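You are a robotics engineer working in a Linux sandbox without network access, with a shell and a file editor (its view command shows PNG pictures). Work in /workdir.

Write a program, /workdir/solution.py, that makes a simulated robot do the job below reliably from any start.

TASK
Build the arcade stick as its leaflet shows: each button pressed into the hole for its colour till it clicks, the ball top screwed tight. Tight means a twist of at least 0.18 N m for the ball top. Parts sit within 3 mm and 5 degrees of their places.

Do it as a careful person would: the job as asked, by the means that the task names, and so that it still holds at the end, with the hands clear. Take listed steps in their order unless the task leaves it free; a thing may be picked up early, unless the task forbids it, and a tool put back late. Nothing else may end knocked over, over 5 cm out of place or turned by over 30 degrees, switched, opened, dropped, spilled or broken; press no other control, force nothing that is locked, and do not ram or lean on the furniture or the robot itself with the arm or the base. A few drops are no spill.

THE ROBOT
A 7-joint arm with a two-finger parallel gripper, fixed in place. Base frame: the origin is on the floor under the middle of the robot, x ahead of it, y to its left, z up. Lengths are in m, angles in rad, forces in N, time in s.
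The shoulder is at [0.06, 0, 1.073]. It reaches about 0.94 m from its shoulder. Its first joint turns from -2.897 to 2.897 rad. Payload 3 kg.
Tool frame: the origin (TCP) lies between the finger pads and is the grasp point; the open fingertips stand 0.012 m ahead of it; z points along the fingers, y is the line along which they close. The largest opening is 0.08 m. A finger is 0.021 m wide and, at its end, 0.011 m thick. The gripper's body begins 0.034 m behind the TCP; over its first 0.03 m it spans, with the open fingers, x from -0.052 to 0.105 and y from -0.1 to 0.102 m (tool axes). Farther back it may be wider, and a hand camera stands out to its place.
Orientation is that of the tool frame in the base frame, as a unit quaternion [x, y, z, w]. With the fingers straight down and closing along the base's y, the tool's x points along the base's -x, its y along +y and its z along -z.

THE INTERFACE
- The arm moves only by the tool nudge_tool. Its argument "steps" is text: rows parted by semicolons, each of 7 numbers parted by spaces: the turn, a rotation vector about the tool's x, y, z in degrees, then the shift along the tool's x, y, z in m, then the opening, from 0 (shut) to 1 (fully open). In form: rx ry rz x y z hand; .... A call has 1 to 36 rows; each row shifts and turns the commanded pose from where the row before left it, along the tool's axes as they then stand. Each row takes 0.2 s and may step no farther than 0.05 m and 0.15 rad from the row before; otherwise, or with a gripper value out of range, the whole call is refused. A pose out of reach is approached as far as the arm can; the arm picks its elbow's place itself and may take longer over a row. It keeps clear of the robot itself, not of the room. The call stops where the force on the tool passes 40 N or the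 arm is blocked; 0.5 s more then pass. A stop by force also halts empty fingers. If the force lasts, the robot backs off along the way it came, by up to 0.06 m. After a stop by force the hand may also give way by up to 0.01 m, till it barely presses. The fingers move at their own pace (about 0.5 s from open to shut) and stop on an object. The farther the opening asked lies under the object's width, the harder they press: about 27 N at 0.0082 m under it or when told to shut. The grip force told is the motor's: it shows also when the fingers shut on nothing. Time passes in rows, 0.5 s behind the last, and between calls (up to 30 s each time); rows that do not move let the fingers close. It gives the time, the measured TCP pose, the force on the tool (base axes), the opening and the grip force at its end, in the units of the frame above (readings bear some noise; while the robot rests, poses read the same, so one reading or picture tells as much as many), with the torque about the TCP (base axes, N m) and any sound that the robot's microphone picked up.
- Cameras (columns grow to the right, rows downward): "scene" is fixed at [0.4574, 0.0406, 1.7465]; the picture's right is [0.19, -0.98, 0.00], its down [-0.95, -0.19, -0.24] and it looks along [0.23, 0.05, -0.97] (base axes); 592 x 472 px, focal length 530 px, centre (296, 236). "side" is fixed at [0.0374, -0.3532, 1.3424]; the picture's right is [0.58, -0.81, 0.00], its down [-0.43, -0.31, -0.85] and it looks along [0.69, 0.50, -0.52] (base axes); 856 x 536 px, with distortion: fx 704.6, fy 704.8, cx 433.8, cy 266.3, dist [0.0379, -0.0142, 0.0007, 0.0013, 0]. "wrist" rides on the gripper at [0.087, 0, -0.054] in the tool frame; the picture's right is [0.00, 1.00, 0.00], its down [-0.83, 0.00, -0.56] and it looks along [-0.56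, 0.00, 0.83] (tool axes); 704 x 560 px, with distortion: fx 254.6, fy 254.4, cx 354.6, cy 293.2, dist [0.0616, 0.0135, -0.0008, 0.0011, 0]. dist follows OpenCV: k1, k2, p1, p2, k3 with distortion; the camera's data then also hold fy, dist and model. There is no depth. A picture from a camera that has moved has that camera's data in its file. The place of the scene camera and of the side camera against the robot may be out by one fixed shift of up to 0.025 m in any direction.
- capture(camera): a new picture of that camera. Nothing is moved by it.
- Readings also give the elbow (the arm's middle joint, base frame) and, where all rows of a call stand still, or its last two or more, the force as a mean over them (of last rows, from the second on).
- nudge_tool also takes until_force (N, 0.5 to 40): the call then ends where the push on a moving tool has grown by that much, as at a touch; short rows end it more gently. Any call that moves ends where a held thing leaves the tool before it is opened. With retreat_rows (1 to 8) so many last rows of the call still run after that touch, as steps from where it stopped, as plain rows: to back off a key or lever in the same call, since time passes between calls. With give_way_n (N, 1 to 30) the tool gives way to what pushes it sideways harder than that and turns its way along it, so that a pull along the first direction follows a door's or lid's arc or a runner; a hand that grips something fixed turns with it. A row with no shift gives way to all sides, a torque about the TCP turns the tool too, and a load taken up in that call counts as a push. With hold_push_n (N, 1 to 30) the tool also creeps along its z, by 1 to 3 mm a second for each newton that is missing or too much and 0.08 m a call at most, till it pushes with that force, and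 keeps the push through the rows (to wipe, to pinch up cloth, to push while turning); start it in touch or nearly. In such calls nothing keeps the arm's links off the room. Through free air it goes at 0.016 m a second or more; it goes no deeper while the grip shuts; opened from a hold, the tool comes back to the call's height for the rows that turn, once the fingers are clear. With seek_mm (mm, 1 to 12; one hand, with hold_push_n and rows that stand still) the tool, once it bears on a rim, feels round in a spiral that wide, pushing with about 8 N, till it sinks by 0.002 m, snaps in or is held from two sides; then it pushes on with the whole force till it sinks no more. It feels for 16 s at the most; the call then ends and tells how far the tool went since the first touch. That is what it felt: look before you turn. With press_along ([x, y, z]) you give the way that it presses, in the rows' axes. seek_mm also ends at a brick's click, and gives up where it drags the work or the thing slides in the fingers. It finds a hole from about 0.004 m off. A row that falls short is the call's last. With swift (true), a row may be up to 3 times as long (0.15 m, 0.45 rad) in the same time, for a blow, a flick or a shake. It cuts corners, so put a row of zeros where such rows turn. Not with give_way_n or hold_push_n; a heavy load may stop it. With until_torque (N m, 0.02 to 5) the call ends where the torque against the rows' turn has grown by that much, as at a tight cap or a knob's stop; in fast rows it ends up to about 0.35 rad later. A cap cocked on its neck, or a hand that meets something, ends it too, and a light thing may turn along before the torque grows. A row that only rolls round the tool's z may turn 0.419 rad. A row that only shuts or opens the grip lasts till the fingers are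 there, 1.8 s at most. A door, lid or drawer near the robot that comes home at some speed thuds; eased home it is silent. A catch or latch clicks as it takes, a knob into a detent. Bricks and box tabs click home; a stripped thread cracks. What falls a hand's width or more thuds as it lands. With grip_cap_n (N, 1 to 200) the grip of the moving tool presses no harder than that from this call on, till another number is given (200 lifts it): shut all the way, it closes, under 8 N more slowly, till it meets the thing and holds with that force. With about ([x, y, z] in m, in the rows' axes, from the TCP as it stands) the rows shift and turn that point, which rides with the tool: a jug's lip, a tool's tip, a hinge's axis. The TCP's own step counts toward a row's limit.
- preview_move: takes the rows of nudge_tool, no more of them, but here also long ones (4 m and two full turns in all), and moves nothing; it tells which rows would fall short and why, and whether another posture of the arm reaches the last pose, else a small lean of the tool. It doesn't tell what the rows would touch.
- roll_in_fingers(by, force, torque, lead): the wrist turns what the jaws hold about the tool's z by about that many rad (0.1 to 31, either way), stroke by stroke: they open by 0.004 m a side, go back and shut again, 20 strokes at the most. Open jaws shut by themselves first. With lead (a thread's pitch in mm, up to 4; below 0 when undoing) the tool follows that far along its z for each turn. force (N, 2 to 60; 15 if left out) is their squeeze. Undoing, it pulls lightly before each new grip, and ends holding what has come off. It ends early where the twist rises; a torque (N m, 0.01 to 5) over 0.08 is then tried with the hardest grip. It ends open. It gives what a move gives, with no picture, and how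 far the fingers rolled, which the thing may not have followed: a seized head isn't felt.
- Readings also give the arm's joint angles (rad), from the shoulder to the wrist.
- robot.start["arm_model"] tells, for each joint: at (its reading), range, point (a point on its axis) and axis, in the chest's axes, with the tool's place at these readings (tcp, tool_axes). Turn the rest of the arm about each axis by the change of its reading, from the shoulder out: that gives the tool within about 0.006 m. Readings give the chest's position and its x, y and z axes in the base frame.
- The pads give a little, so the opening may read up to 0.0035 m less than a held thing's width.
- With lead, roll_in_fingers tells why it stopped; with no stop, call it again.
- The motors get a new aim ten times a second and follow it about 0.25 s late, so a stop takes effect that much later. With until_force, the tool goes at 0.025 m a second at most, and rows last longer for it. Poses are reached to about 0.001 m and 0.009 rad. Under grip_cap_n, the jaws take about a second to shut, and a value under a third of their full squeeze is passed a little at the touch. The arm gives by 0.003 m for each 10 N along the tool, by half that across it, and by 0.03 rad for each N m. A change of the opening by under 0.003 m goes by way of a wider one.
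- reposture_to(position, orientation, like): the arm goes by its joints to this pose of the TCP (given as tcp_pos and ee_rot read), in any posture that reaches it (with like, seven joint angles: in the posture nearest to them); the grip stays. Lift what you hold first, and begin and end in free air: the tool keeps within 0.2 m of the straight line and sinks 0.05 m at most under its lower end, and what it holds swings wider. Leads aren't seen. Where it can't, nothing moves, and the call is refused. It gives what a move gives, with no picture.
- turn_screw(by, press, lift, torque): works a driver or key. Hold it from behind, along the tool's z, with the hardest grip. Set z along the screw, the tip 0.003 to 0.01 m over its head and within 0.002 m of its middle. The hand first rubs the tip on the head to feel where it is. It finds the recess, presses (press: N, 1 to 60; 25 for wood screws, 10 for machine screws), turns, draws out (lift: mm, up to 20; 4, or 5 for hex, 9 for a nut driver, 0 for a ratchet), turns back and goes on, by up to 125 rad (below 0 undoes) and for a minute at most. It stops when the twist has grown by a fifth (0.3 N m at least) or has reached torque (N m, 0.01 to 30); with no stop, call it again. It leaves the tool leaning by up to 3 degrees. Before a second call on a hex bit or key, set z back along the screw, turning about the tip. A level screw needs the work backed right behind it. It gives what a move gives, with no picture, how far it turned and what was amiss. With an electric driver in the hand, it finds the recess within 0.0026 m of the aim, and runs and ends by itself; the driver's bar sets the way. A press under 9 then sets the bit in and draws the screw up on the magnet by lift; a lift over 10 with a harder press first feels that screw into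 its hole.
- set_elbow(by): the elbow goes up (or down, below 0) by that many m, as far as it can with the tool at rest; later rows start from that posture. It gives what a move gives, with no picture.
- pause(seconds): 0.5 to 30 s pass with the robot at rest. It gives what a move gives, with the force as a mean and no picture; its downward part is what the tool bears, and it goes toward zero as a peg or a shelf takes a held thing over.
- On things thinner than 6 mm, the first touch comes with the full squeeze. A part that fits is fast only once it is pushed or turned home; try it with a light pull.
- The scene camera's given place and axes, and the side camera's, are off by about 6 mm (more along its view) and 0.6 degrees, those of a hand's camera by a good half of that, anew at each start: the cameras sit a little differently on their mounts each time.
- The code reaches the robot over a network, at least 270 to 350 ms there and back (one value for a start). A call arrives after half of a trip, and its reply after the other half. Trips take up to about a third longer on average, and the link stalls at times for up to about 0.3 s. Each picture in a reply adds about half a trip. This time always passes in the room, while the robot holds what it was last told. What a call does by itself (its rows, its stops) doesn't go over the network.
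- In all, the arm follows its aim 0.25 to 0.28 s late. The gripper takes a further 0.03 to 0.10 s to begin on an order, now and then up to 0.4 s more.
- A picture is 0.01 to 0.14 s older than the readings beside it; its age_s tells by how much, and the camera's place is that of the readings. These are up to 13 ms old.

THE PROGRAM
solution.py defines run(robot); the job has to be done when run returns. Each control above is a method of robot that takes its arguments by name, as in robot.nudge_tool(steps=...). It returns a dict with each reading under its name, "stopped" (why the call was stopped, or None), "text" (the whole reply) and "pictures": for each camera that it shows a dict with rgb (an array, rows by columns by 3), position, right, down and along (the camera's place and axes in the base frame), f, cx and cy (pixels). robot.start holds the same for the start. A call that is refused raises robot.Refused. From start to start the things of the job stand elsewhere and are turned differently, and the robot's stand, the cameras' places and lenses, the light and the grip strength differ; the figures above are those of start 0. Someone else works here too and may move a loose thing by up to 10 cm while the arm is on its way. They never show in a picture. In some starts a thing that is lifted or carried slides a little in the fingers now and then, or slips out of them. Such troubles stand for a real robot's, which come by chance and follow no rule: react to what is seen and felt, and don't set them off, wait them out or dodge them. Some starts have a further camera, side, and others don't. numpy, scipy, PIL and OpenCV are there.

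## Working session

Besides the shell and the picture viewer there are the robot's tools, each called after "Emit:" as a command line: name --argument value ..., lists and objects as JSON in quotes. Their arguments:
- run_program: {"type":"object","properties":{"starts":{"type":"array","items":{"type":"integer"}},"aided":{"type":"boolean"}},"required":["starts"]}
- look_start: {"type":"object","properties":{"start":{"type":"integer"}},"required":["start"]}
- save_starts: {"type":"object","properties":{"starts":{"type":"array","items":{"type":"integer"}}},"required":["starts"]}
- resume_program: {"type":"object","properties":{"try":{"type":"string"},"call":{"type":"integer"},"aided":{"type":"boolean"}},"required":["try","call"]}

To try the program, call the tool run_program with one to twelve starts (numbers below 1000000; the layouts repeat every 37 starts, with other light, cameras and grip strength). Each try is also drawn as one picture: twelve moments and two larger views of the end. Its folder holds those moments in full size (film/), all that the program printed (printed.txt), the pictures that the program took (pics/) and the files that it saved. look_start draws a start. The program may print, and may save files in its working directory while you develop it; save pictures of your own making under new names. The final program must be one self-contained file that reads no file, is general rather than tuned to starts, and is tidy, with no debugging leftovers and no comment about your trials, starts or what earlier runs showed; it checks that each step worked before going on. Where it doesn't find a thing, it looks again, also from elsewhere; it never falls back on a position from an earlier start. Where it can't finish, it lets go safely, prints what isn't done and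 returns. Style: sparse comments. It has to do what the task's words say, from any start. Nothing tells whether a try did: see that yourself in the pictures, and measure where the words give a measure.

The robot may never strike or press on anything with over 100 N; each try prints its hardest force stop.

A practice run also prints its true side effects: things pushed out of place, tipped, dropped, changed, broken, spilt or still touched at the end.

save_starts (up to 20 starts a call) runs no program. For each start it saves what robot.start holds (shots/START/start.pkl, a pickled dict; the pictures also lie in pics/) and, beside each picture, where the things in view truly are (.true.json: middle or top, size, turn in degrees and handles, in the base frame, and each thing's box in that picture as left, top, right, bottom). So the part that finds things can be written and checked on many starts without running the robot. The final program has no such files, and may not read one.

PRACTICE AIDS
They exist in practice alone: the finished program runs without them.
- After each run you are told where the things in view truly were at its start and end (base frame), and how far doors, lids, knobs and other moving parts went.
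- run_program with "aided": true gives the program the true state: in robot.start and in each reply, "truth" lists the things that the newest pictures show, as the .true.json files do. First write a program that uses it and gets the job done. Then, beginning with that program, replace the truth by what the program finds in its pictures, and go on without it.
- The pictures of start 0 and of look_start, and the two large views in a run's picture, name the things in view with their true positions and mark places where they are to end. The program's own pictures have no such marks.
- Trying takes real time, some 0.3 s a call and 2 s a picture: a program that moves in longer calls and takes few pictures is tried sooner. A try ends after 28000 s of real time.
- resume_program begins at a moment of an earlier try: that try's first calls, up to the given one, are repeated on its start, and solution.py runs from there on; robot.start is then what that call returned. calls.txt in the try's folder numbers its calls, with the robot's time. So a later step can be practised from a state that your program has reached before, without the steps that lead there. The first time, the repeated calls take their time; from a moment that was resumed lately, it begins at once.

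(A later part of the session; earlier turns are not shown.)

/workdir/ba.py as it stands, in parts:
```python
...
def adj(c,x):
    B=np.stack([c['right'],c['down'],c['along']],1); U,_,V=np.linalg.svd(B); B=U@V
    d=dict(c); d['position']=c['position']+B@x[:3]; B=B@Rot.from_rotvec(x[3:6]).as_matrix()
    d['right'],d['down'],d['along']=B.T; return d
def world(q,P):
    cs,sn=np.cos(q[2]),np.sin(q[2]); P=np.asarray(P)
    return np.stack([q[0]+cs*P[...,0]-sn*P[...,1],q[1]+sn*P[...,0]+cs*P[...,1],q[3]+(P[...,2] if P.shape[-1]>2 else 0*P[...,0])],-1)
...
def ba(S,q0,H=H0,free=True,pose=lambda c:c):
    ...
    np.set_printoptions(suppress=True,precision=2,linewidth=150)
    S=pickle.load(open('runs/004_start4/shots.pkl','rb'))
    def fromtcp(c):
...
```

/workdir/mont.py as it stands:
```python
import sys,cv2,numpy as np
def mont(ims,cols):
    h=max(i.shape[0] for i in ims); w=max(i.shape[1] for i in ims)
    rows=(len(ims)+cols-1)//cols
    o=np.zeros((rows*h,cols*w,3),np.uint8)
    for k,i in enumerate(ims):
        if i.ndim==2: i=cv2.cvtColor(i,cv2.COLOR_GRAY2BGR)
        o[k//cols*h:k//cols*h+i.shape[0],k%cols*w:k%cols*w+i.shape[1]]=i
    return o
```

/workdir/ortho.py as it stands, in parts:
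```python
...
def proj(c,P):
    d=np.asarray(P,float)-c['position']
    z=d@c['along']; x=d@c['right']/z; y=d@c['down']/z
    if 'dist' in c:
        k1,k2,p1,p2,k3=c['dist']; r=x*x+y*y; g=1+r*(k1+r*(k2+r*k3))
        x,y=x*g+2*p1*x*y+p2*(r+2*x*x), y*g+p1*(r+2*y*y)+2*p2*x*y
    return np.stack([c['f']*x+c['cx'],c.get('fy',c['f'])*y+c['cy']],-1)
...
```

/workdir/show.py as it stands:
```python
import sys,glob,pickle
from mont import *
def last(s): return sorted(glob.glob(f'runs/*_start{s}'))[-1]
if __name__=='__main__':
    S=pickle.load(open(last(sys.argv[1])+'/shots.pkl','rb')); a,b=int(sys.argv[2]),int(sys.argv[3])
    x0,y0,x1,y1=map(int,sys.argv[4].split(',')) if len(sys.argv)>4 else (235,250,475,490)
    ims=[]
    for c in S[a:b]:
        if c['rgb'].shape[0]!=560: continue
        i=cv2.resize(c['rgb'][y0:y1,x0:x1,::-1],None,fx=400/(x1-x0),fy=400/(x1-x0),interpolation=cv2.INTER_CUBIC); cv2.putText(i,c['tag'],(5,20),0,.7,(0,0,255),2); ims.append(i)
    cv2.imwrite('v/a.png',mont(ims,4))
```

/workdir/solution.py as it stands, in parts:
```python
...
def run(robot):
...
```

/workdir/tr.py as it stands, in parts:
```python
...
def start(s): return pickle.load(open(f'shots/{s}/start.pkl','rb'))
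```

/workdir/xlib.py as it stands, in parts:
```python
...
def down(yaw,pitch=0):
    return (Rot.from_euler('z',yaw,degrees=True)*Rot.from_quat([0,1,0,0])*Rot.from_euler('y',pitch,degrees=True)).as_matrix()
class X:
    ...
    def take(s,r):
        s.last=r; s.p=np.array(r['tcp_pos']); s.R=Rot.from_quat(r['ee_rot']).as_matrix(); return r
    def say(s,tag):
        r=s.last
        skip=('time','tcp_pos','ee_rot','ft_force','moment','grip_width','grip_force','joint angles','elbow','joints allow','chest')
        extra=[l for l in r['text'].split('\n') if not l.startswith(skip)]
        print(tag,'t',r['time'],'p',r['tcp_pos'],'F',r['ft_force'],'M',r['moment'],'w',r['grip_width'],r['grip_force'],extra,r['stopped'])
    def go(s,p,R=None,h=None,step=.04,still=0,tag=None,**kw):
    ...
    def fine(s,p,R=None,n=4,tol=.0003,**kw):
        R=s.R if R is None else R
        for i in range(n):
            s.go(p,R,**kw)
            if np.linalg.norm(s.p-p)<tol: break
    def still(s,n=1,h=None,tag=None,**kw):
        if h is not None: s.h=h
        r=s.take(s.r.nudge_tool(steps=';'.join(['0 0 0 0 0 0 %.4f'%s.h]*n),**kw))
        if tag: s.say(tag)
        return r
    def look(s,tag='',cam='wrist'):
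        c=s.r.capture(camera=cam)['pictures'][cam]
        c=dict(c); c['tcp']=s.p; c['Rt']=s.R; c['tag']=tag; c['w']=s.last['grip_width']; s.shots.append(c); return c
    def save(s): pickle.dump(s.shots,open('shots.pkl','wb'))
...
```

View /workdir/v/a.png

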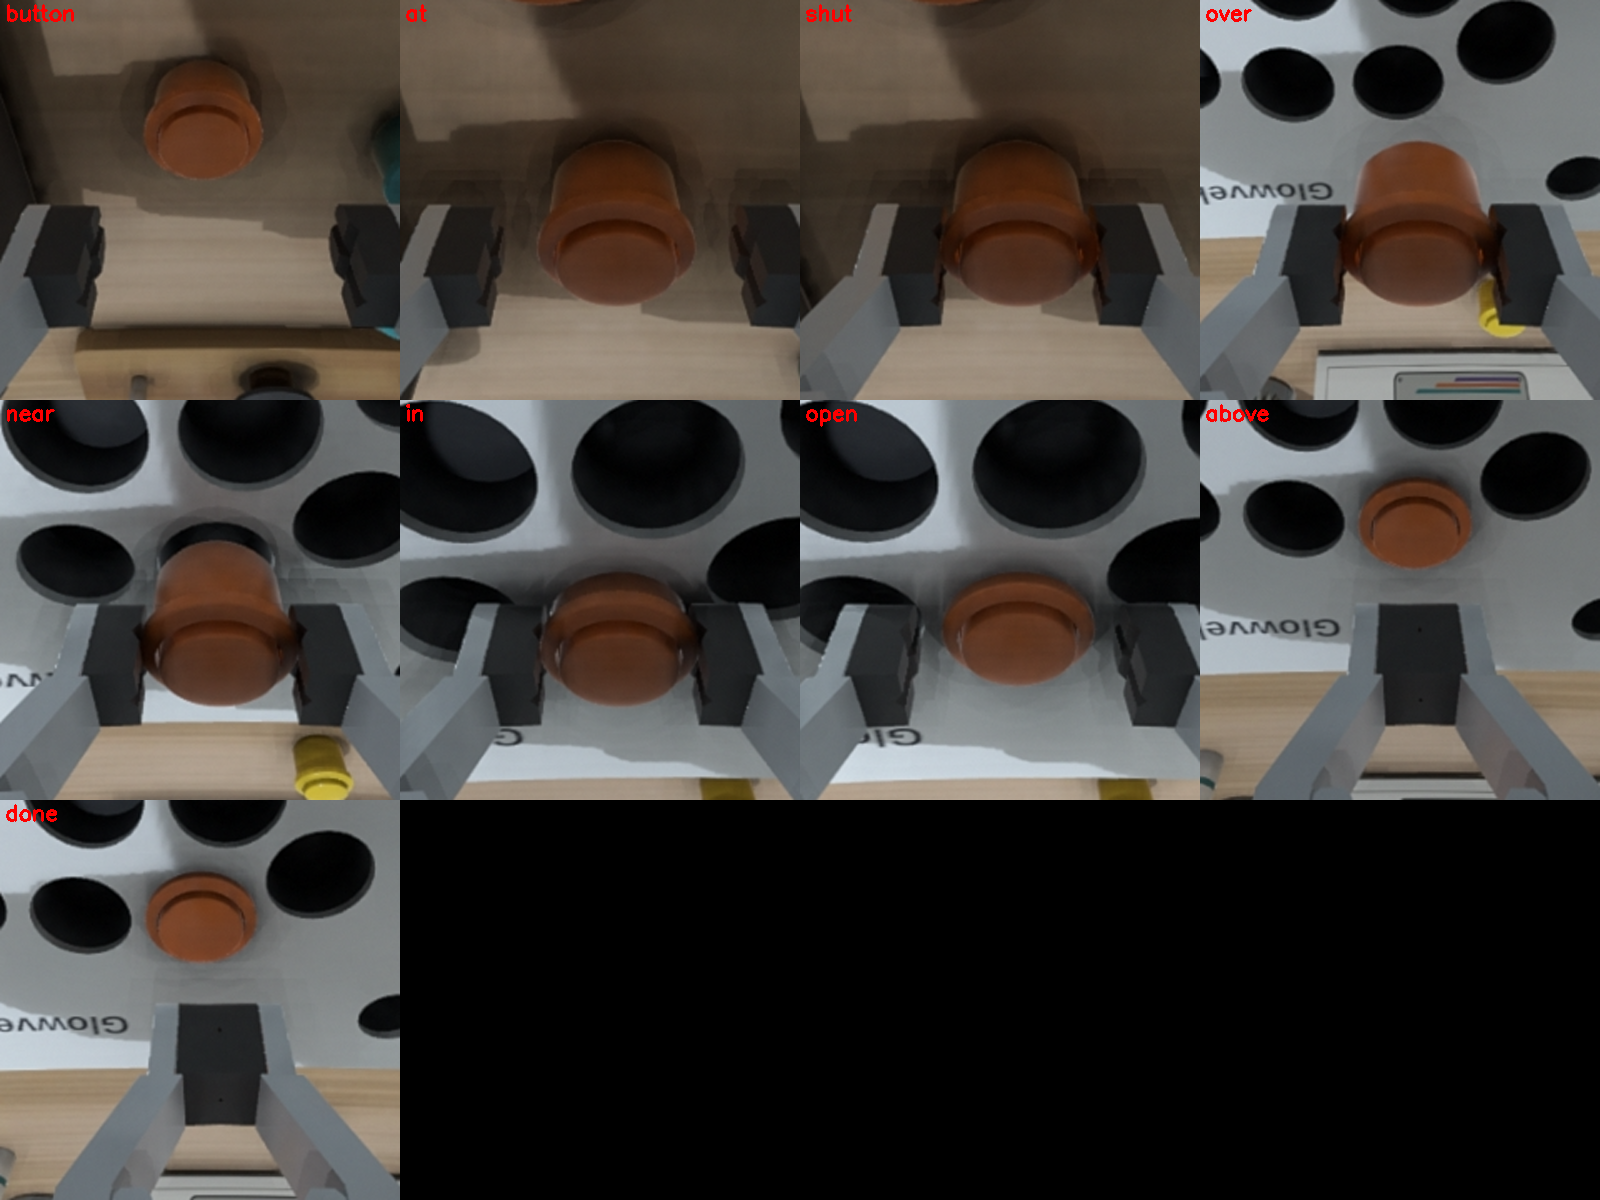

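```bash
cd /workdir
cat > m1.py <<'E'
from ba import *
np.set_printoptions(suppress=True,precision=2,linewidth=150)
S=pickle.load(open('runs/005_start4/shots.pkl','rb'))[:9]+pickle.load(open('runs/004_start4/shots.pkl','rb'))
H=np.array([(-31,66),(3,6),(36.5,20),(72.5,20),(108.5,14),(-4,-33),(29.5,-19),(65.5,-19),(101.5,-25)])/1000
x,r,_,_=ba(S,[.441,.195,np.radians(-89),.793],H,free=False); print(x[:12]*1000,r)
C=[adj(c,x[4:10]) for c in S]
def orth(c,z,x0,x1,y0,y1,res):
    X,Y=np.meshgrid(np.arange(x0,x1,res),np.arange(y1,y0,-res))
    U=proj(c,world(x,np.stack([X,Y,X*0+z],-1))).astype(np.float32)
    i=cv2.remap(c['rgb'][...,::-1].copy(),U[...,0],U[...,1],cv2.INTER_CUBIC).astype(np.float32)
    i[(U[...,0]<3)|(U[...,0]>700)|(U[...,1]<3)|(U[...,1]>360)]=np.nan
    return i
M=np.nanmedian([orth(c,0,-.15,.15,-.105,.105,.0002) for c in C],0); M=np.nan_to_num(M).astype(np.uint8)
np.save('v/M.npy',M)
for k in range(-14,15,2):
    u=int((k/100+.15)/.0002); cv2.line(M,(u,0),(u,1050),(0,200,0),1); cv2.putText(M,str(k*10),(u,12),0,.45,(0,0,255))
for k in range(-10,11,2):
    u=int((.105-k/100)/.0002); cv2.line(M,(0,u),(1500,u),(0,200,0),1); cv2.putText(M,str(k*10),(0,u),0,.45,(0,0,255))
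cv2.imwrite('v/a.png',M)
ims=[]
for z in (.038,.027,0):
  for k in (1,4,7,10,15,17):
    i=np.nan_to_num(orth(C[k],z,-.095,-.065,-.02,.01,.00012)); i=np.clip((i-i.mean())*3+128,0,255).astype(np.uint8)
    for t in range(0,250,42): cv2.line(i,(int(t*41.67/42),0),(int(t*41.67/42),250),(0,200,0),1); cv2.line(i,(0,int(t*41.67/42)),(250,int(t*41.67/42)),(0,200,0),1)
    ims.append(i[:250,:250])
cv2.imwrite('v/b.png',mont(ims,6))
E
python3 m1.py 2>&1 | grep -v -i warn
```

```text
[  440.89   195.14 -1558.96   792.78    -3.5      2.24     6.18    10.99    -1.23     6.57    11.87    14.9 ] [0.14, 0.15, 0.2, 0.13, 0.15, 0.13, 0.13, 0.19, 0.14, 0.13, 0.31, 0.26, 0.28, 0.2, 0.24, 0.22, 0.22, 0.22, 0.16, 0.23]
```

View /workdir/v/a.png

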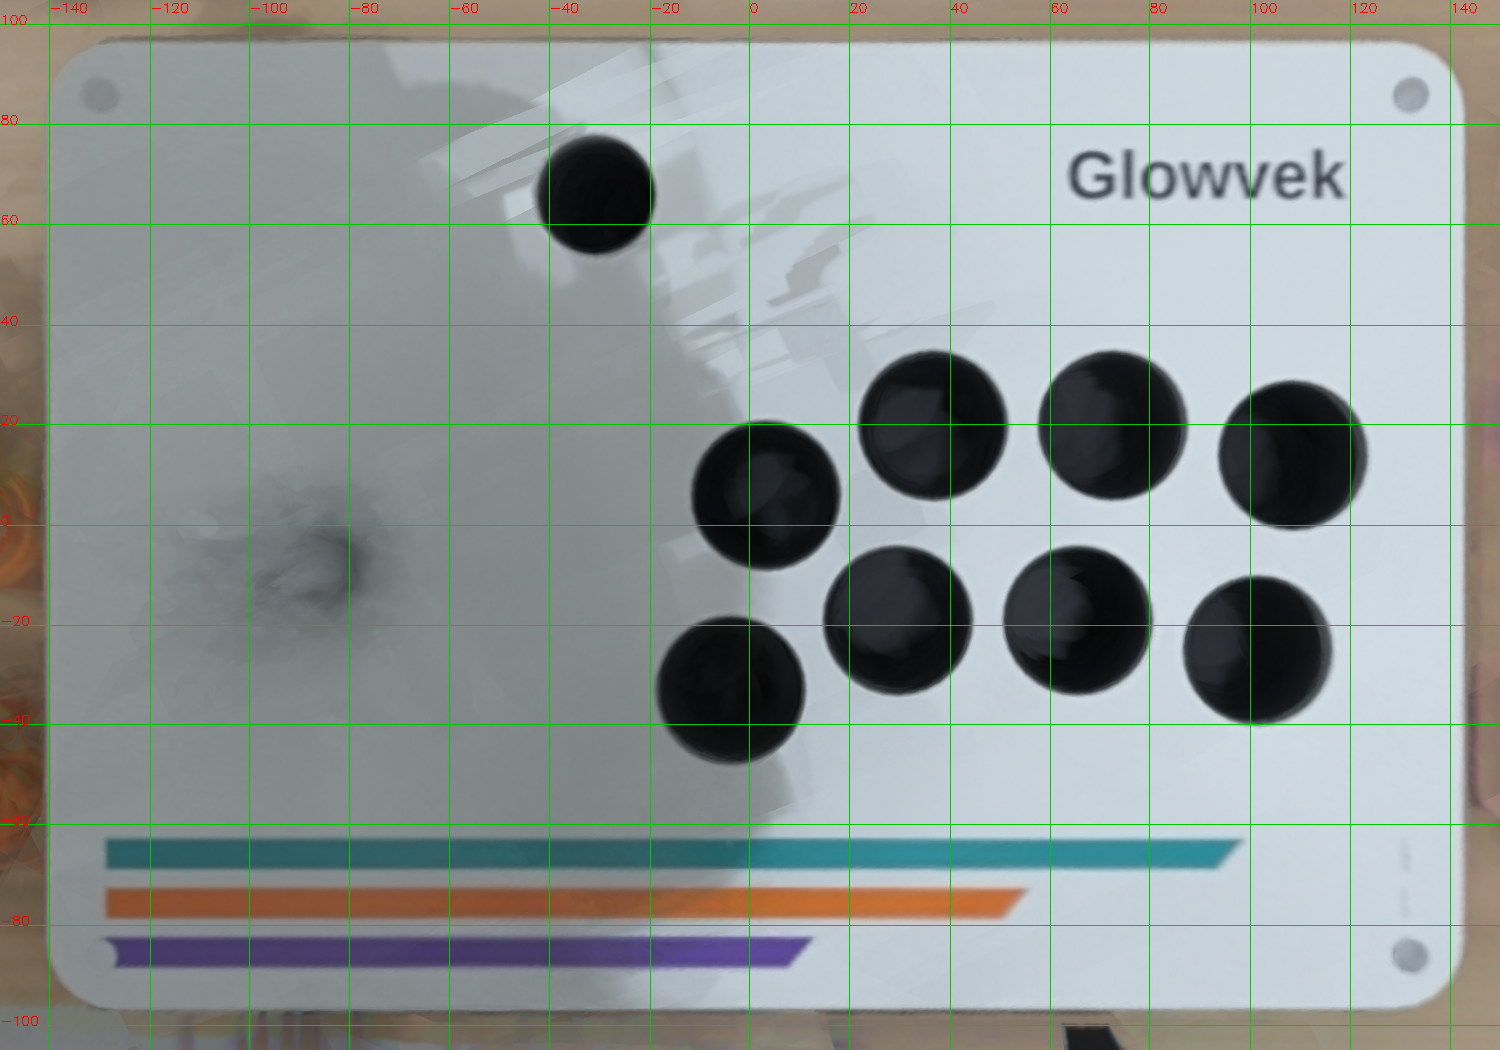

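View /workdir/v/b.png

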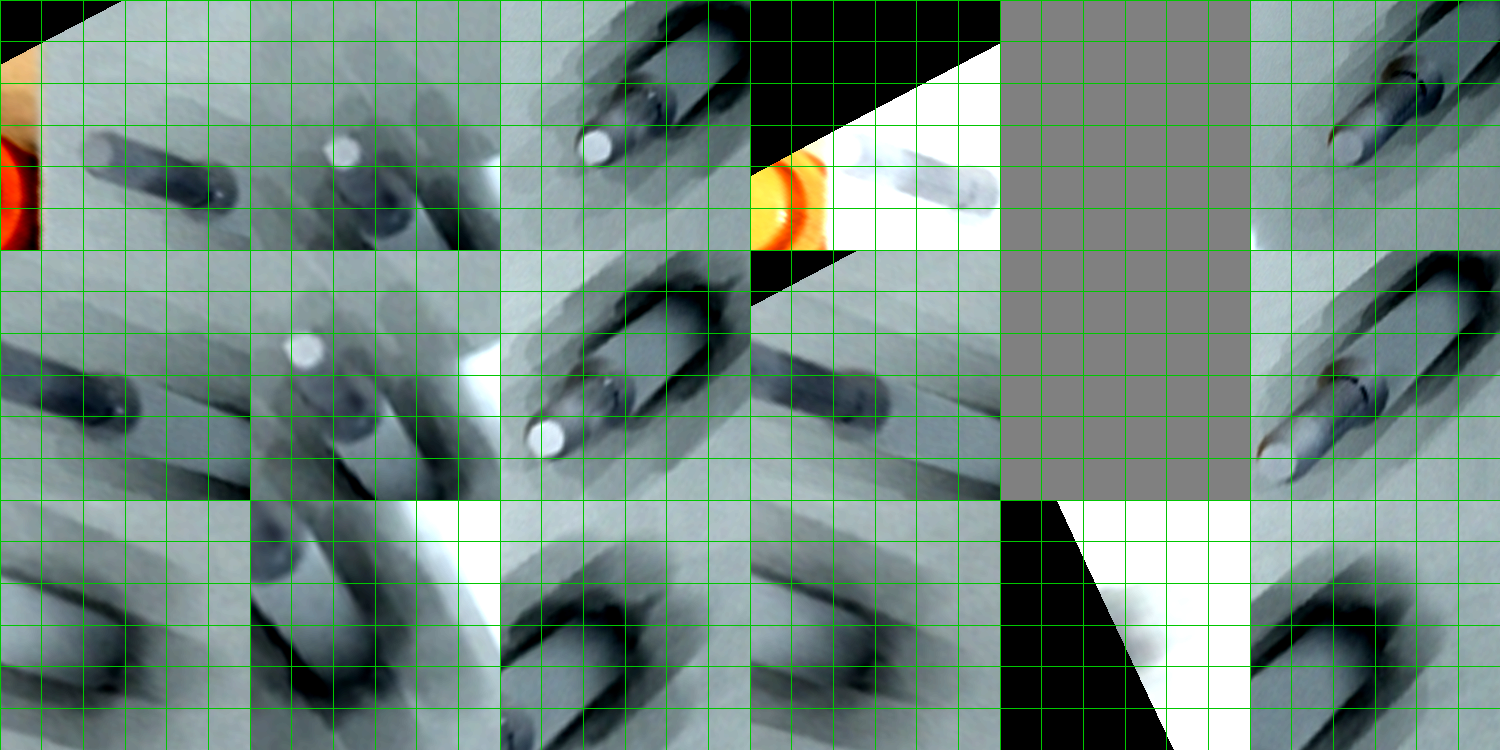

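```bash
cd /workdir
cat > solution.py <<'E'
import sys; sys.path.insert(0,'/workdir')
from xlib import *
from ba import ba, world
def run(robot):
    np.set_printoptions(suppress=True,precision=2,linewidth=150)
    x=X(robot)
    T=robot.start['truth']
    get=lambda n:np.array([a for a in T if n in a['name']][0]['centre'])
    def tell(n):
        x.look('','side'); print('   TRUE',[(a['centre'],a['tilt'],a['yaw'],a['foot_top_z']) for a in (x.r.capture(camera='wrist')['truth']) if n in a['name']])
    cs=[a for a in T if 'case' in a['name']][0]; c=np.array(cs['centre'])
    az=np.degrees(np.arctan2(c[1],c[0]-.06))
    x.go([c[0],c[1],1.0],down(az))
    for yaw,pitch,z,off in ((0,0,.95,(0,0)),(0,35,.9,(0,0)),(90,0,.9,(0,0)),(175,0,.9,(0,0)),(175,-30,.93,(0,0))):
        R=down(az+yaw,pitch)
        p=np.array([c[0]+off[0],c[1]+off[1],z])-R[:,0]*[.03,.03,0]
        x.go(p,R,still=1); x.look('case')
    H=np.array([(-32,66),(2,6),(35.5,20),(71.5,20),(107.5,14),(-5,-33),(28.5,-19),(64.5,-19),(100.5,-25)])/1000
    q,r,_,_=ba(x.shots,[c[0],c[1],np.radians(cs['yaw']),.794],H,False); print(q[:2]*1000,np.degrees(q[2]),q[3:12]*1000,r)
    sh=world(q,[-.0845,-.008,0]); sh[2]=.794; print('shaft',sh*1000)
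    R=down(0)
    x.go([c[0],c[1],.95],R)
    def pick(b,z,h):
        x.go([b[0],b[1],.89],R,h=h); x.go([b[0],b[1],.81],R,still=1); x.look('above')
        x.fine([b[0],b[1],z],R,still=1); x.look('at')
        x.still(1,h=0,tag='shut'); x.look('shut')
        x.go([b[0],b[1],.88],R,tag='lift'); x.go([sh[0],sh[1],.88],R)
    pick(get('sleeve'),.765,.4)
    x.fine([sh[0],sh[1],.861],R,still=1); x.look('near')
    x.go([sh[0],sh[1],.815],R,step=.002,until_force=4,tag='sleeve'); x.look('on')
    x.still(1,h=.4); x.go([sh[0],sh[1],.88],R); x.look('done'); tell('sleeve')
    pick(get('washer'),.769,.75)
    x.fine([sh[0],sh[1],.842],R,still=1); x.look('near')
    x.go([sh[0],sh[1],.803],R,step=.002,until_force=4,tag='washer'); x.look('on')
    x.still(1,h=.7); x.go([sh[0],sh[1],.88],R); x.look('done'); tell('washer')
    pick(get('ball'),.758,.7)
    x.fine([sh[0],sh[1],.853],R,still=1); x.look('near')
    x.go([sh[0],sh[1],.835],R,step=.001,until_force=4,tag='ball'); x.look('on'); tell('ball')
    for i in range(4):
        r=x.take(robot.roll_in_fingers(by=20,force=20,torque=.25,lead=1.0)); x.say('roll'); x.look('roll'); tell('ball')
        if r['stopped']: break
    x.go([sh[0],sh[1],.89],x.R,h=.7); x.look('done'); tell('ball')
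    x.save()
E
```

```text
(no output)
```

Emit:
run_program --starts '[9]' --aided true

```text
start 9: the program crashed; ended at 41 s after 30 calls; force stops 0; side effects: none; picture: runs/006_start9/film.png
truly, at the start (base frame, m): arcade stick case middle [0.429, 0.206, 0.786], turned -88.0 degrees; shaft sleeve middle [0.675, 0.454, 0.754], turned 1.0 degrees; dust washer middle [0.608, 0.44, 0.763], turned -92.0 degrees; arcade button middle [0.395, 0.605, 0.753], turned -138.0 degrees; arcade button middle [0.432, 0.483, 0.753], turned 141.0 degrees; arcade button middle [0.701, 0.403, 0.753], turned 153.0 degrees; arcade button middle [0.345, 0.45, 0.753], turned -51.0 degrees; arcade button middle [0.403, 0.546, 0.753], turned -82.0 degrees; arcade button middle [0.54, 0.425, 0.753], turned -84.0 degrees; arcade button middle [0.599, 0.604, 0.753], turned -64.0 degrees; arcade button middle [0.524, 0.511, 0.753], turned 163.0 degrees; small start button middle [0.373, 0.395, 0.753], turned -7.0 degrees; ball top middle [0.605, 0.24, 0.756], turned -138.0 degrees; peg stand middle [0.609, 0.445, 0.753], turned -92.0 degrees; thumb nut middle [0.375, -0.03, 0.762], turned -90.0 degrees
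truly, at the end (base frame, m): arcade stick case middle [0.429, 0.206, 0.786], turned -88.0 degrees; shaft sleeve middle [0.675, 0.454, 0.754], turned 1.0 degrees; dust washer middle [0.608, 0.44, 0.763], turned -92.0 degrees; arcade button middle [0.395, 0.605, 0.753], turned -138.0 degrees; arcade button middle [0.432, 0.483, 0.753], turned 141.0 degrees; arcade button middle [0.701, 0.403, 0.753], turned 153.0 degrees; arcade button middle [0.345, 0.45, 0.753], turned -51.0 degrees; arcade button middle [0.403, 0.546, 0.753], turned -82.0 degrees; arcade button middle [0.54, 0.425, 0.753], turned -84.0 degrees; arcade button middle [0.599, 0.604, 0.753], turned -64.0 degrees; arcade button middle [0.524, 0.511, 0.753], turned 163.0 degrees; small start button middle [0.373, 0.395, 0.753], turned -7.0 degrees; ball top middle [0.605, 0.24, 0.756], turned -138.0 degrees; thumb nut middle [0.375, -0.03, 0.762], turned -90.0 degrees; memory stick middle [0.498, -0.031, 0.769], turned -90.0 degrees; thumb nut middle [0.375, -0.066, 0.762], turned -90.0 degrees
[428.58 206.13] -88.49277741585915 [792.67  -1.04  -5.47  -0.64  -7.88  -1.31  -1.6   11.91  14.94] [0.1, 0.16, 0.16, 0.21, 0.1]
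shaft [418.36 290.39 794.  ]
shut t 33.4 p [0.4212, 0.2151, 0.9378] F [0.7, 0.3, 0.0] M [-0.02, 0.0, 0.0] w 0.0 27.8 ['mean force: [0.13, 0.11, 0.15]'] None
lift t 35.0 p [0.4212, 0.2177, 0.9376] F [0.0, 0.3, -0.1] M [-0.01, -0.01, 0.02] w 0.0 28.2 ['out of reach, approached as far as the arm can: row 1 (row 1: joint 2, 7 at its end (1 is at the shoulder); short by 0.037 m and 0.122 rad)'] None
Traceback (most recent call last):
  File "solution.py", line 30, in run
    x.go([sh[0],sh[1],.815],R,step=.002,until_force=4,tag='sleeve'); x.look('on')
    ~~~~^^^^^^^^^^^^^^^^^^^^^^^^^^^^^^^^^^^^^^^^^^^^^^^^^^^^^^^^^^^
  File "/workdir/xlib.py", line 25, in go
    r=s.take(s.r.nudge_tool(steps=';'.join(rows),**kw))
             ~~~~~~~~~~~~~~^^^^^^^^^^^^^^^^^^^^^^^^^^^
Refused: steps must be text of numbers, spaces and semicolons
```

```bash
cd /workdir; python3 - <<'E'
s=open('solution.py').read()
s=s.replace("    x.go([c[0],c[1],.95],R)\n","    x.go([c[0],c[1],.95],down(az+80)); x.go([c[0],c[1],.95],R)\n")
open('solution.py','w').write(s)
E
```

```text
(no output)
```

Emit:
run_program --starts '[9]' --aided true

```text
start 9: the program ran to its end; ended at 119 s after 88 calls; force stops 1, the hardest at 40 N; side effects: none; picture: runs/007_start9/film.png
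truly, at the start (base frame, m): arcade stick case middle [0.429, 0.206, 0.786], turned -88.0 degrees; shaft sleeve middle [0.675, 0.454, 0.754], turned 1.0 degrees; dust washer middle [0.608, 0.44, 0.763], turned -92.0 degrees; arcade button middle [0.395, 0.605, 0.753], turned -138.0 degrees; arcade button middle [0.432, 0.483, 0.753], turned 141.0 degrees; arcade button middle [0.701, 0.403, 0.753], turned 153.0 degrees; arcade button middle [0.345, 0.45, 0.753], turned -51.0 degrees; arcade button middle [0.403, 0.546, 0.753], turned -82.0 degrees; arcade button middle [0.54, 0.425, 0.753], turned -84.0 degrees; arcade button middle [0.599, 0.604, 0.753], turned -64.0 degrees; arcade button middle [0.524, 0.511, 0.753], turned 163.0 degrees; small start button middle [0.373, 0.395, 0.753], turned -7.0 degrees; ball top middle [0.605, 0.24, 0.756], turned -138.0 degrees; peg stand middle [0.609, 0.445, 0.753], turned -92.0 degrees; thumb nut middle [0.375, -0.03, 0.762], turned -90.0 degrees
truly, at the end (base frame, m): arcade stick case middle [0.429, 0.206, 0.786], turned -88.0 degrees; shaft sleeve middle [0.419, 0.291, 0.808], turned -1.0 degrees; dust washer middle [0.419, 0.291, 0.795], turned -92.0 degrees; arcade button middle [0.395, 0.605, 0.753], turned -138.0 degrees; arcade button middle [0.432, 0.483, 0.753], turned 141.0 degrees; arcade button middle [0.701, 0.403, 0.753], turned 153.0 degrees; arcade button middle [0.345, 0.45, 0.753], turned -51.0 degrees; arcade button middle [0.403, 0.546, 0.753], turned -82.0 degrees; arcade button middle [0.54, 0.425, 0.753], turned -84.0 degrees; arcade button middle [0.599, 0.604, 0.753], turned -64.0 degrees; arcade button middle [0.524, 0.511, 0.753], turned 163.0 degrees; small start button middle [0.373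, 0.395, 0.753], turned -7.0 degrees; ball top middle [0.593, 0.313, 0.756], turned -138.0 degrees; peg stand middle [0.609, 0.445, 0.753], turned -92.0 degrees; thumb nut middle [0.375, -0.03, 0.762], turned -90.0 degrees; memory stick middle [0.498, -0.031, 0.769], turned -90.0 degrees
[0.6737, 0.4532, 0.8798] F [-0.1, -0.7, -0.1] M [0.0, -0.02, -0.01] w 0.0135 36.9 [] None
sleeve t 50.5 p [0.4187, 0.2907, 0.8441] F [-0.1, 0.0, 0.7] M [-0.02, 0.01, -0.01] w 0.0135 36.8 ["stopped in row 12: the force on the tool changed by as much as was asked; the commanded pose now lies on the row's line, as far along as the tool got"] stopped in row 12: the force on the tool changed by as much as was asked; the commanded pose now lies on the row's line, as far along as the tool got
   TRUE [([0.419, 0.291, 0.808], 0, -1.0, [0.794, 0.822])]
shut t 64.2 p [0.6079, 0.4399, 0.769] F [0.1, 0.6, 0.3] M [0.01, 0.01, 0.04] w 0.0386 37.2 ['mean force: [-0.08, -0.23, 0.01]'] None
lift t 66.3 p [0.6083, 0.4398, 0.8789] F [-0.3, 0.7, 0.2] M [0.02, 0.02, 0.02] w 0.0386 37.0 [] None
washer t 79.3 p [0.4187, 0.2913, 0.8062] F [-0.5, 0.4, 0.4] M [0.0, -0.01, 0.02] w 0.0386 37.3 ['stops so far: 1, the hardest at 40 N', 'stopped in row 20: the force on the tool passed its limit at 40 N (the readings are from after the stop); the commanded pose is now the measured one'] stopped in row 20: the force on the tool passed its limit at 40 N (the readings are from after the stop); the commanded pose is now the measured one
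   TRUE [([0.419, 0.291, 0.795], 0, -92.0, [0.794, 0.796])]
shut t 97.0 p [0.605, 0.2398, 0.758] F [0.0, -0.3, 0.1] M [-0.02, -0.02, 0.01] w 0.0 28.6 ['mean force: [0.06, 0.11, 0.18]', 'stops so far: 1, the hardest at 40 N'] None
lift t 99.2 p [0.6046, 0.2405, 0.8797] F [0.5, 0.4, -0.3] M [-0.03, -0.01, 0.04] w 0.0 28.6 ['stops so far: 1, the hardest at 40 N'] None
ball t 110.1 p [0.4182, 0.2902, 0.8435] F [-0.2, -0.9, 0.4] M [0.01, 0.03, -0.01] w 0.0 28.9 ['stops so far: 1, the hardest at 40 N', "stopped in row 12: the force on the tool changed by as much as was asked; the commanded pose now lies on the row's line, as far along as the tool got"] stopped in row 12: the force on the tool changed by as much as was asked; the commanded pose now lies on the row's line, as far along as the tool got
   TRUE [([0.593, 0.313, 0.756], 0, -138.0, [0.74, 0.773])]
roll t 114.1 p [0.4182, 0.2902, 0.8435] F [-0.4, -0.4, -0.8] M [-0.01, -0.01, 0.02] w 0.0 29.0 ['mean force: [-0.03, -0.24, -0.03]', 'stops so far: 1, the hardest at 40 N', 'fingers rolled: 0.0', 'strokes: 0', 'stopped: the jaws are shut, and hold nothing'] the jaws are shut, and hold nothing
   TRUE [([0.593, 0.313, 0.756], 0, -138.0, [0.74, 0.773])]
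   TRUE [([0.593, 0.313, 0.756], 0, -138.0, [0.74, 0.773])]
```

```bash
cd /workdir; python3 show.py 9 5 60 255,280,455,480; python3 -c "
import cv2
i=cv2.imread('v/a.png'); cv2.imwrite('v/a.png',cv2.resize(i,None,fx=.75,fy=.75,interpolation=cv2.INTER_AREA))"
```

```text
(no output)
```

View /workdir/v/a.png

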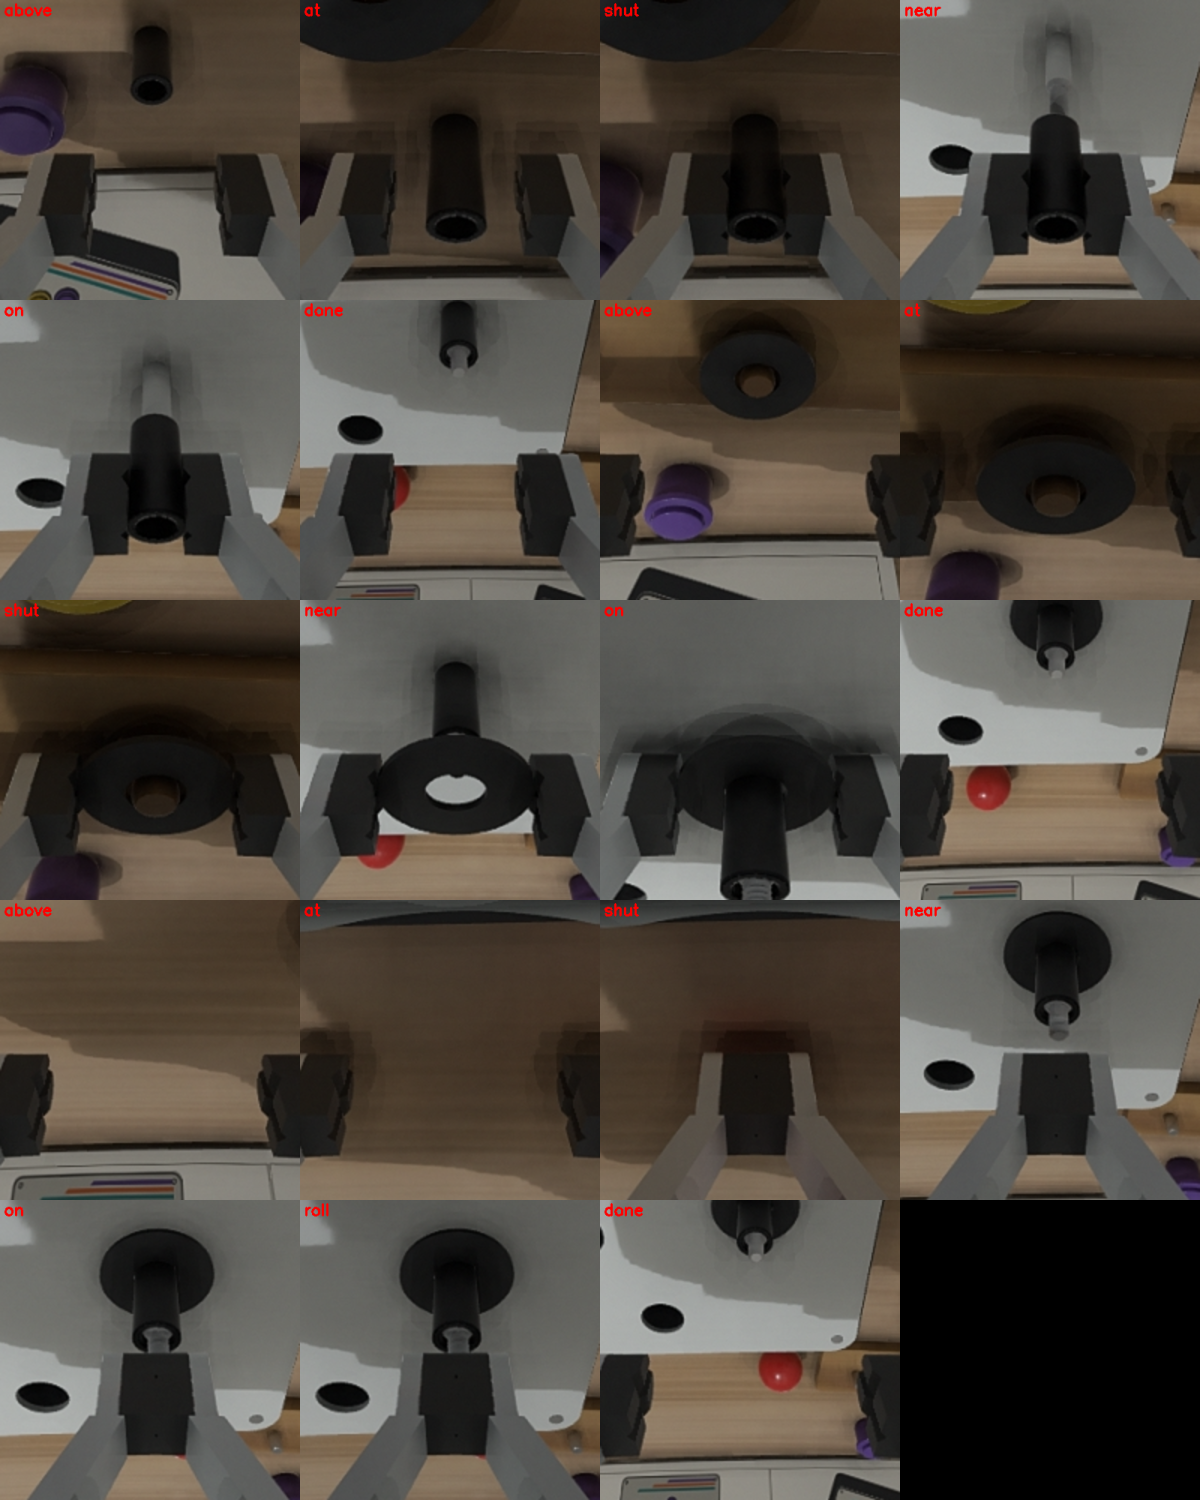

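```bash
cd /workdir
sed -n 58,70p runs/007_start9/calls.txt
cat > solution.py <<'E'
import sys; sys.path.insert(0,'/workdir')
from xlib import *
def run(robot):
    np.set_printoptions(suppress=True,precision=2,linewidth=150)
    x=X(robot)
    def tell(n):
        print('   TRUE',[(a['centre'],a['tilt'],a['yaw'],a['foot_top_z']) for a in (x.r.capture(camera='side')['truth']) if n in a['name']])
    sh=np.array([.4186,.2906,.794]); R=down(0)
    def pick(b,z,h):
        x.go([b[0],b[1],.89],R,h=h); x.go([b[0],b[1],.81],R,still=1); x.look('above')
        x.fine([b[0],b[1],z],R,still=1); x.look('at')
        x.still(1,h=0,tag='shut'); x.look('shut')
        x.go([b[0],b[1],.88],R,tag='lift'); x.go([sh[0],sh[1],.88],R)
    pick([.593,.313],.758,.7)
    x.fine([sh[0],sh[1],.853],R,still=1); x.look('near')
    x.go([sh[0],sh[1],.835],R,step=.001,until_force=4,tag='ball'); x.look('on'); tell('ball')
    for i in range(4):
        r=x.take(robot.roll_in_fingers(by=20,force=20,torque=.25,lead=1.0)); x.say('roll'); x.look('roll'); tell('ball')
        if r['stopped']: break
    x.go([sh[0],sh[1],.89],x.R,h=.7); x.look('done'); tell('ball')
    x.save()
E
```

```text
58 83.4 s capture
59 84.0 s capture
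60 86.8 s nudge_tool
61 89.1 s nudge_tool
62 89.4 s capture
63 91.1 s nudge_tool
64 92.3 s nudge_tool
65 93.6 s nudge_tool
66 94.8 s nudge_tool
67 95.2 s capture
68 97.0 s nudge_tool
69 97.4 s capture
70 99.2 s nudge_tool
```

Emit:
resume_program --try "runs/007_start9" --call 60 --aided true

```text
start 9: the program ran to its end; ended at 118 s after 26 calls; force stops 1, the hardest at 40 N; side effects: none; picture: runs/008_start9/film.png
truly, at the start (base frame, m): arcade stick case middle [0.429, 0.206, 0.786], turned -88.0 degrees; shaft sleeve middle [0.675, 0.454, 0.754], turned 1.0 degrees; dust washer middle [0.608, 0.44, 0.763], turned -92.0 degrees; arcade button middle [0.395, 0.605, 0.753], turned -138.0 degrees; arcade button middle [0.432, 0.483, 0.753], turned 141.0 degrees; arcade button middle [0.701, 0.403, 0.753], turned 153.0 degrees; arcade button middle [0.345, 0.45, 0.753], turned -51.0 degrees; arcade button middle [0.403, 0.546, 0.753], turned -82.0 degrees; arcade button middle [0.54, 0.425, 0.753], turned -84.0 degrees; arcade button middle [0.599, 0.604, 0.753], turned -64.0 degrees; arcade button middle [0.524, 0.511, 0.753], turned 163.0 degrees; small start button middle [0.373, 0.395, 0.753], turned -7.0 degrees; ball top middle [0.605, 0.24, 0.756], turned -138.0 degrees; peg stand middle [0.609, 0.445, 0.753], turned -92.0 degrees; thumb nut middle [0.375, -0.03, 0.762], turned -90.0 degrees
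truly, at the end (base frame, m): arcade stick case middle [0.429, 0.206, 0.786], turned -88.0 degrees; shaft sleeve middle [0.418, 0.291, 0.808], turned 1.0 degrees; dust washer middle [0.418, 0.291, 0.795], turned -92.0 degrees; arcade button middle [0.395, 0.605, 0.753], turned -138.0 degrees; arcade button middle [0.432, 0.483, 0.753], turned 141.0 degrees; arcade button middle [0.701, 0.403, 0.753], turned 153.0 degrees; arcade button middle [0.345, 0.45, 0.753], turned -51.0 degrees; arcade button middle [0.403, 0.546, 0.753], turned -82.0 degrees; arcade button middle [0.54, 0.425, 0.753], turned -84.0 degrees; arcade button middle [0.599, 0.604, 0.753], turned -64.0 degrees; arcade button middle [0.524, 0.511, 0.753], turned 163.0 degrees; small start button middle [0.373, 0.395, 0.753], turned -7.0 degrees; ball top middle [0.605, 0.24, 0.756], turned -138.0 degrees; peg stand middle [0.611, 0.415, 0.753], turned -93.0 degrees; thumb nut middle [0.375, -0.03, 0.762], turned -90.0 degrees; memory stick middle [0.498, -0.031, 0.769], turned -90.0 degrees
shut t 98.4 p [0.5964, 0.3149, 0.7626] F [-1.1, 1.4, 25.7] M [0.28, 0.07, 0.1] w 0.0 26.6 ['mean force: [-3.36, 0.53, 25.94]', 'stops so far: 1, the hardest at 40 N'] None
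lift t 100.4 p [0.5901, 0.3107, 0.865] F [0.0, -0.2, -1.1] M [0.01, -0.02, 0.05] w 0.0 26.0 ['stops so far: 1, the hardest at 40 N'] None
ball t 111.1 p [0.4186, 0.2912, 0.8435] F [-0.5, -0.1, 0.5] M [0.0, -0.02, 0.0] w 0.0 26.3 ['stops so far: 1, the hardest at 40 N', "stopped in row 12: the force on the tool changed by as much as was asked; the commanded pose now lies on the row's line, as far along as the tool got"] stopped in row 12: the force on the tool changed by as much as was asked; the commanded pose now lies on the row's line, as far along as the tool got
   TRUE [([0.605, 0.24, 0.756], 0, -138.0, [0.74, 0.773])]
roll t 114.6 p [0.4187, 0.2912, 0.8435] F [0.4, 0.2, 0.8] M [-0.01, -0.01, -0.03] w 0.0 26.3 ['mean force: [0.16, 0.0, -0.05]', 'stops so far: 1, the hardest at 40 N', 'fingers rolled: 0.0', 'strokes: 0', 'stopped: the jaws are shut, and hold nothing'] the jaws are shut, and hold nothing
   TRUE [([0.605, 0.24, 0.756], 0, -138.0, [0.74, 0.773])]
   TRUE [([0.605, 0.24, 0.756], 0, -138.0, [0.74, 0.773])]
```

```bash
cd /workdir
python3 - <<'E'
s=open('solution.py').read()
s=s.replace("    pick([.593,.313],.758,.7)\n","    x.go([.6,.27,.9],R); b=[a['centre'] for a in x.r.capture(camera='side')['truth'] if 'ball' in a['name']][0]; print(b); R=down(10); pick(b,.760,.7)\n")
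open('solution.py','w').write(s)
E
```

```text
(no output)
```

Emit:
resume_program --try "runs/007_start9" --call 59 --aided true

```text
start 9: the program ran to its end; ended at 115 s after 27 calls; force stops 0; side effects: none; picture: runs/009_start9/film.png
truly, at the start (base frame, m): arcade stick case middle [0.429, 0.206, 0.786], turned -88.0 degrees; shaft sleeve middle [0.675, 0.454, 0.754], turned 1.0 degrees; dust washer middle [0.608, 0.44, 0.763], turned -92.0 degrees; arcade button middle [0.395, 0.605, 0.753], turned -138.0 degrees; arcade button middle [0.432, 0.483, 0.753], turned 141.0 degrees; arcade button middle [0.701, 0.403, 0.753], turned 153.0 degrees; arcade button middle [0.345, 0.45, 0.753], turned -51.0 degrees; arcade button middle [0.403, 0.546, 0.753], turned -82.0 degrees; arcade button middle [0.54, 0.425, 0.753], turned -84.0 degrees; arcade button middle [0.599, 0.604, 0.753], turned -64.0 degrees; arcade button middle [0.524, 0.511, 0.753], turned 163.0 degrees; small start button middle [0.373, 0.395, 0.753], turned -7.0 degrees; ball top middle [0.605, 0.24, 0.756], turned -138.0 degrees; peg stand middle [0.609, 0.445, 0.753], turned -92.0 degrees; thumb nut middle [0.375, -0.03, 0.762], turned -90.0 degrees
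truly, at the end (base frame, m): arcade stick case middle [0.429, 0.206, 0.786], turned -88.0 degrees; shaft sleeve middle [0.418, 0.291, 0.808], turned 1.0 degrees; dust washer middle [0.418, 0.291, 0.795], turned -92.0 degrees; arcade button middle [0.395, 0.605, 0.753], turned -138.0 degrees; arcade button middle [0.432, 0.483, 0.753], turned 141.0 degrees; arcade button middle [0.701, 0.403, 0.753], turned 153.0 degrees; arcade button middle [0.345, 0.45, 0.753], turned -51.0 degrees; arcade button middle [0.403, 0.546, 0.753], turned -82.0 degrees; arcade button middle [0.54, 0.425, 0.753], turned -84.0 degrees; arcade button middle [0.599, 0.604, 0.753], turned -64.0 degrees; arcade button middle [0.524, 0.511, 0.753], turned 163.0 degrees; small start button middle [0.373, 0.395, 0.753], turned -7.0 degrees; ball top middle [0.593, 0.313, 0.756], turned -138.0 degrees; peg stand middle [0.609, 0.445, 0.753], turned -92.0 degrees; thumb nut middle [0.375, -0.03, 0.762], turned -90.0 degrees; memory stick middle [0.498, -0.031, 0.769], turned -90.0 degrees
[0.605, 0.24, 0.756]
shut t 95.3 p [0.6051, 0.2403, 0.7599] F [0.1, -0.3, -0.3] M [0.0, 0.0, 0.02] w 0.0 28.5 ['mean force: [0.07, 0.02, -0.1]'] None
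lift t 97.5 p [0.6047, 0.2401, 0.88] F [0.4, -1.4, -0.7] M [0.02, -0.03, 0.02] w 0.0 28.8 [] None
ball t 108.5 p [0.4189, 0.2907, 0.8435] F [0.0, 0.7, 0.3] M [0.0, 0.02, 0.01] w 0.0 29.0 ["stopped in row 13: the force on the tool changed by as much as was asked; the commanded pose now lies on the row's line, as far along as the tool got"] stopped in row 13: the force on the tool changed by as much as was asked; the commanded pose now lies on the row's line, as far along as the tool got
   TRUE [([0.593, 0.313, 0.756], 0, -138.0, [0.74, 0.773])]
roll t 112.0 p [0.4189, 0.2907, 0.8435] F [0.3, 0.0, -0.4] M [0.03, 0.02, 0.0] w 0.0 28.5 ['mean force: [0.0, 0.08, 0.11]', 'fingers rolled: 0.0', 'strokes: 0', 'stopped: the jaws are shut, and hold nothing'] the jaws are shut, and hold nothing
   TRUE [([0.593, 0.313, 0.756], 0, -138.0, [0.74, 0.773])]
   TRUE [([0.593, 0.313, 0.756], 0, -138.0, [0.74, 0.773])]
```

```bash
cd /workdir
python3 - <<'E'
s=open('solution.py').read()
s=s.replace("print(b); R=down(10); pick(b,.760,.7)\n","R=down(10); x.go([b[0],b[1],.81],R,still=1); b=[a['centre'] for a in x.r.capture(camera='side')['truth'] if 'ball' in a['name']][0]; print(b); pick(b,.760,.7)\n")
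open('solution.py','w').write(s)
E
```

```text
(no output)
```

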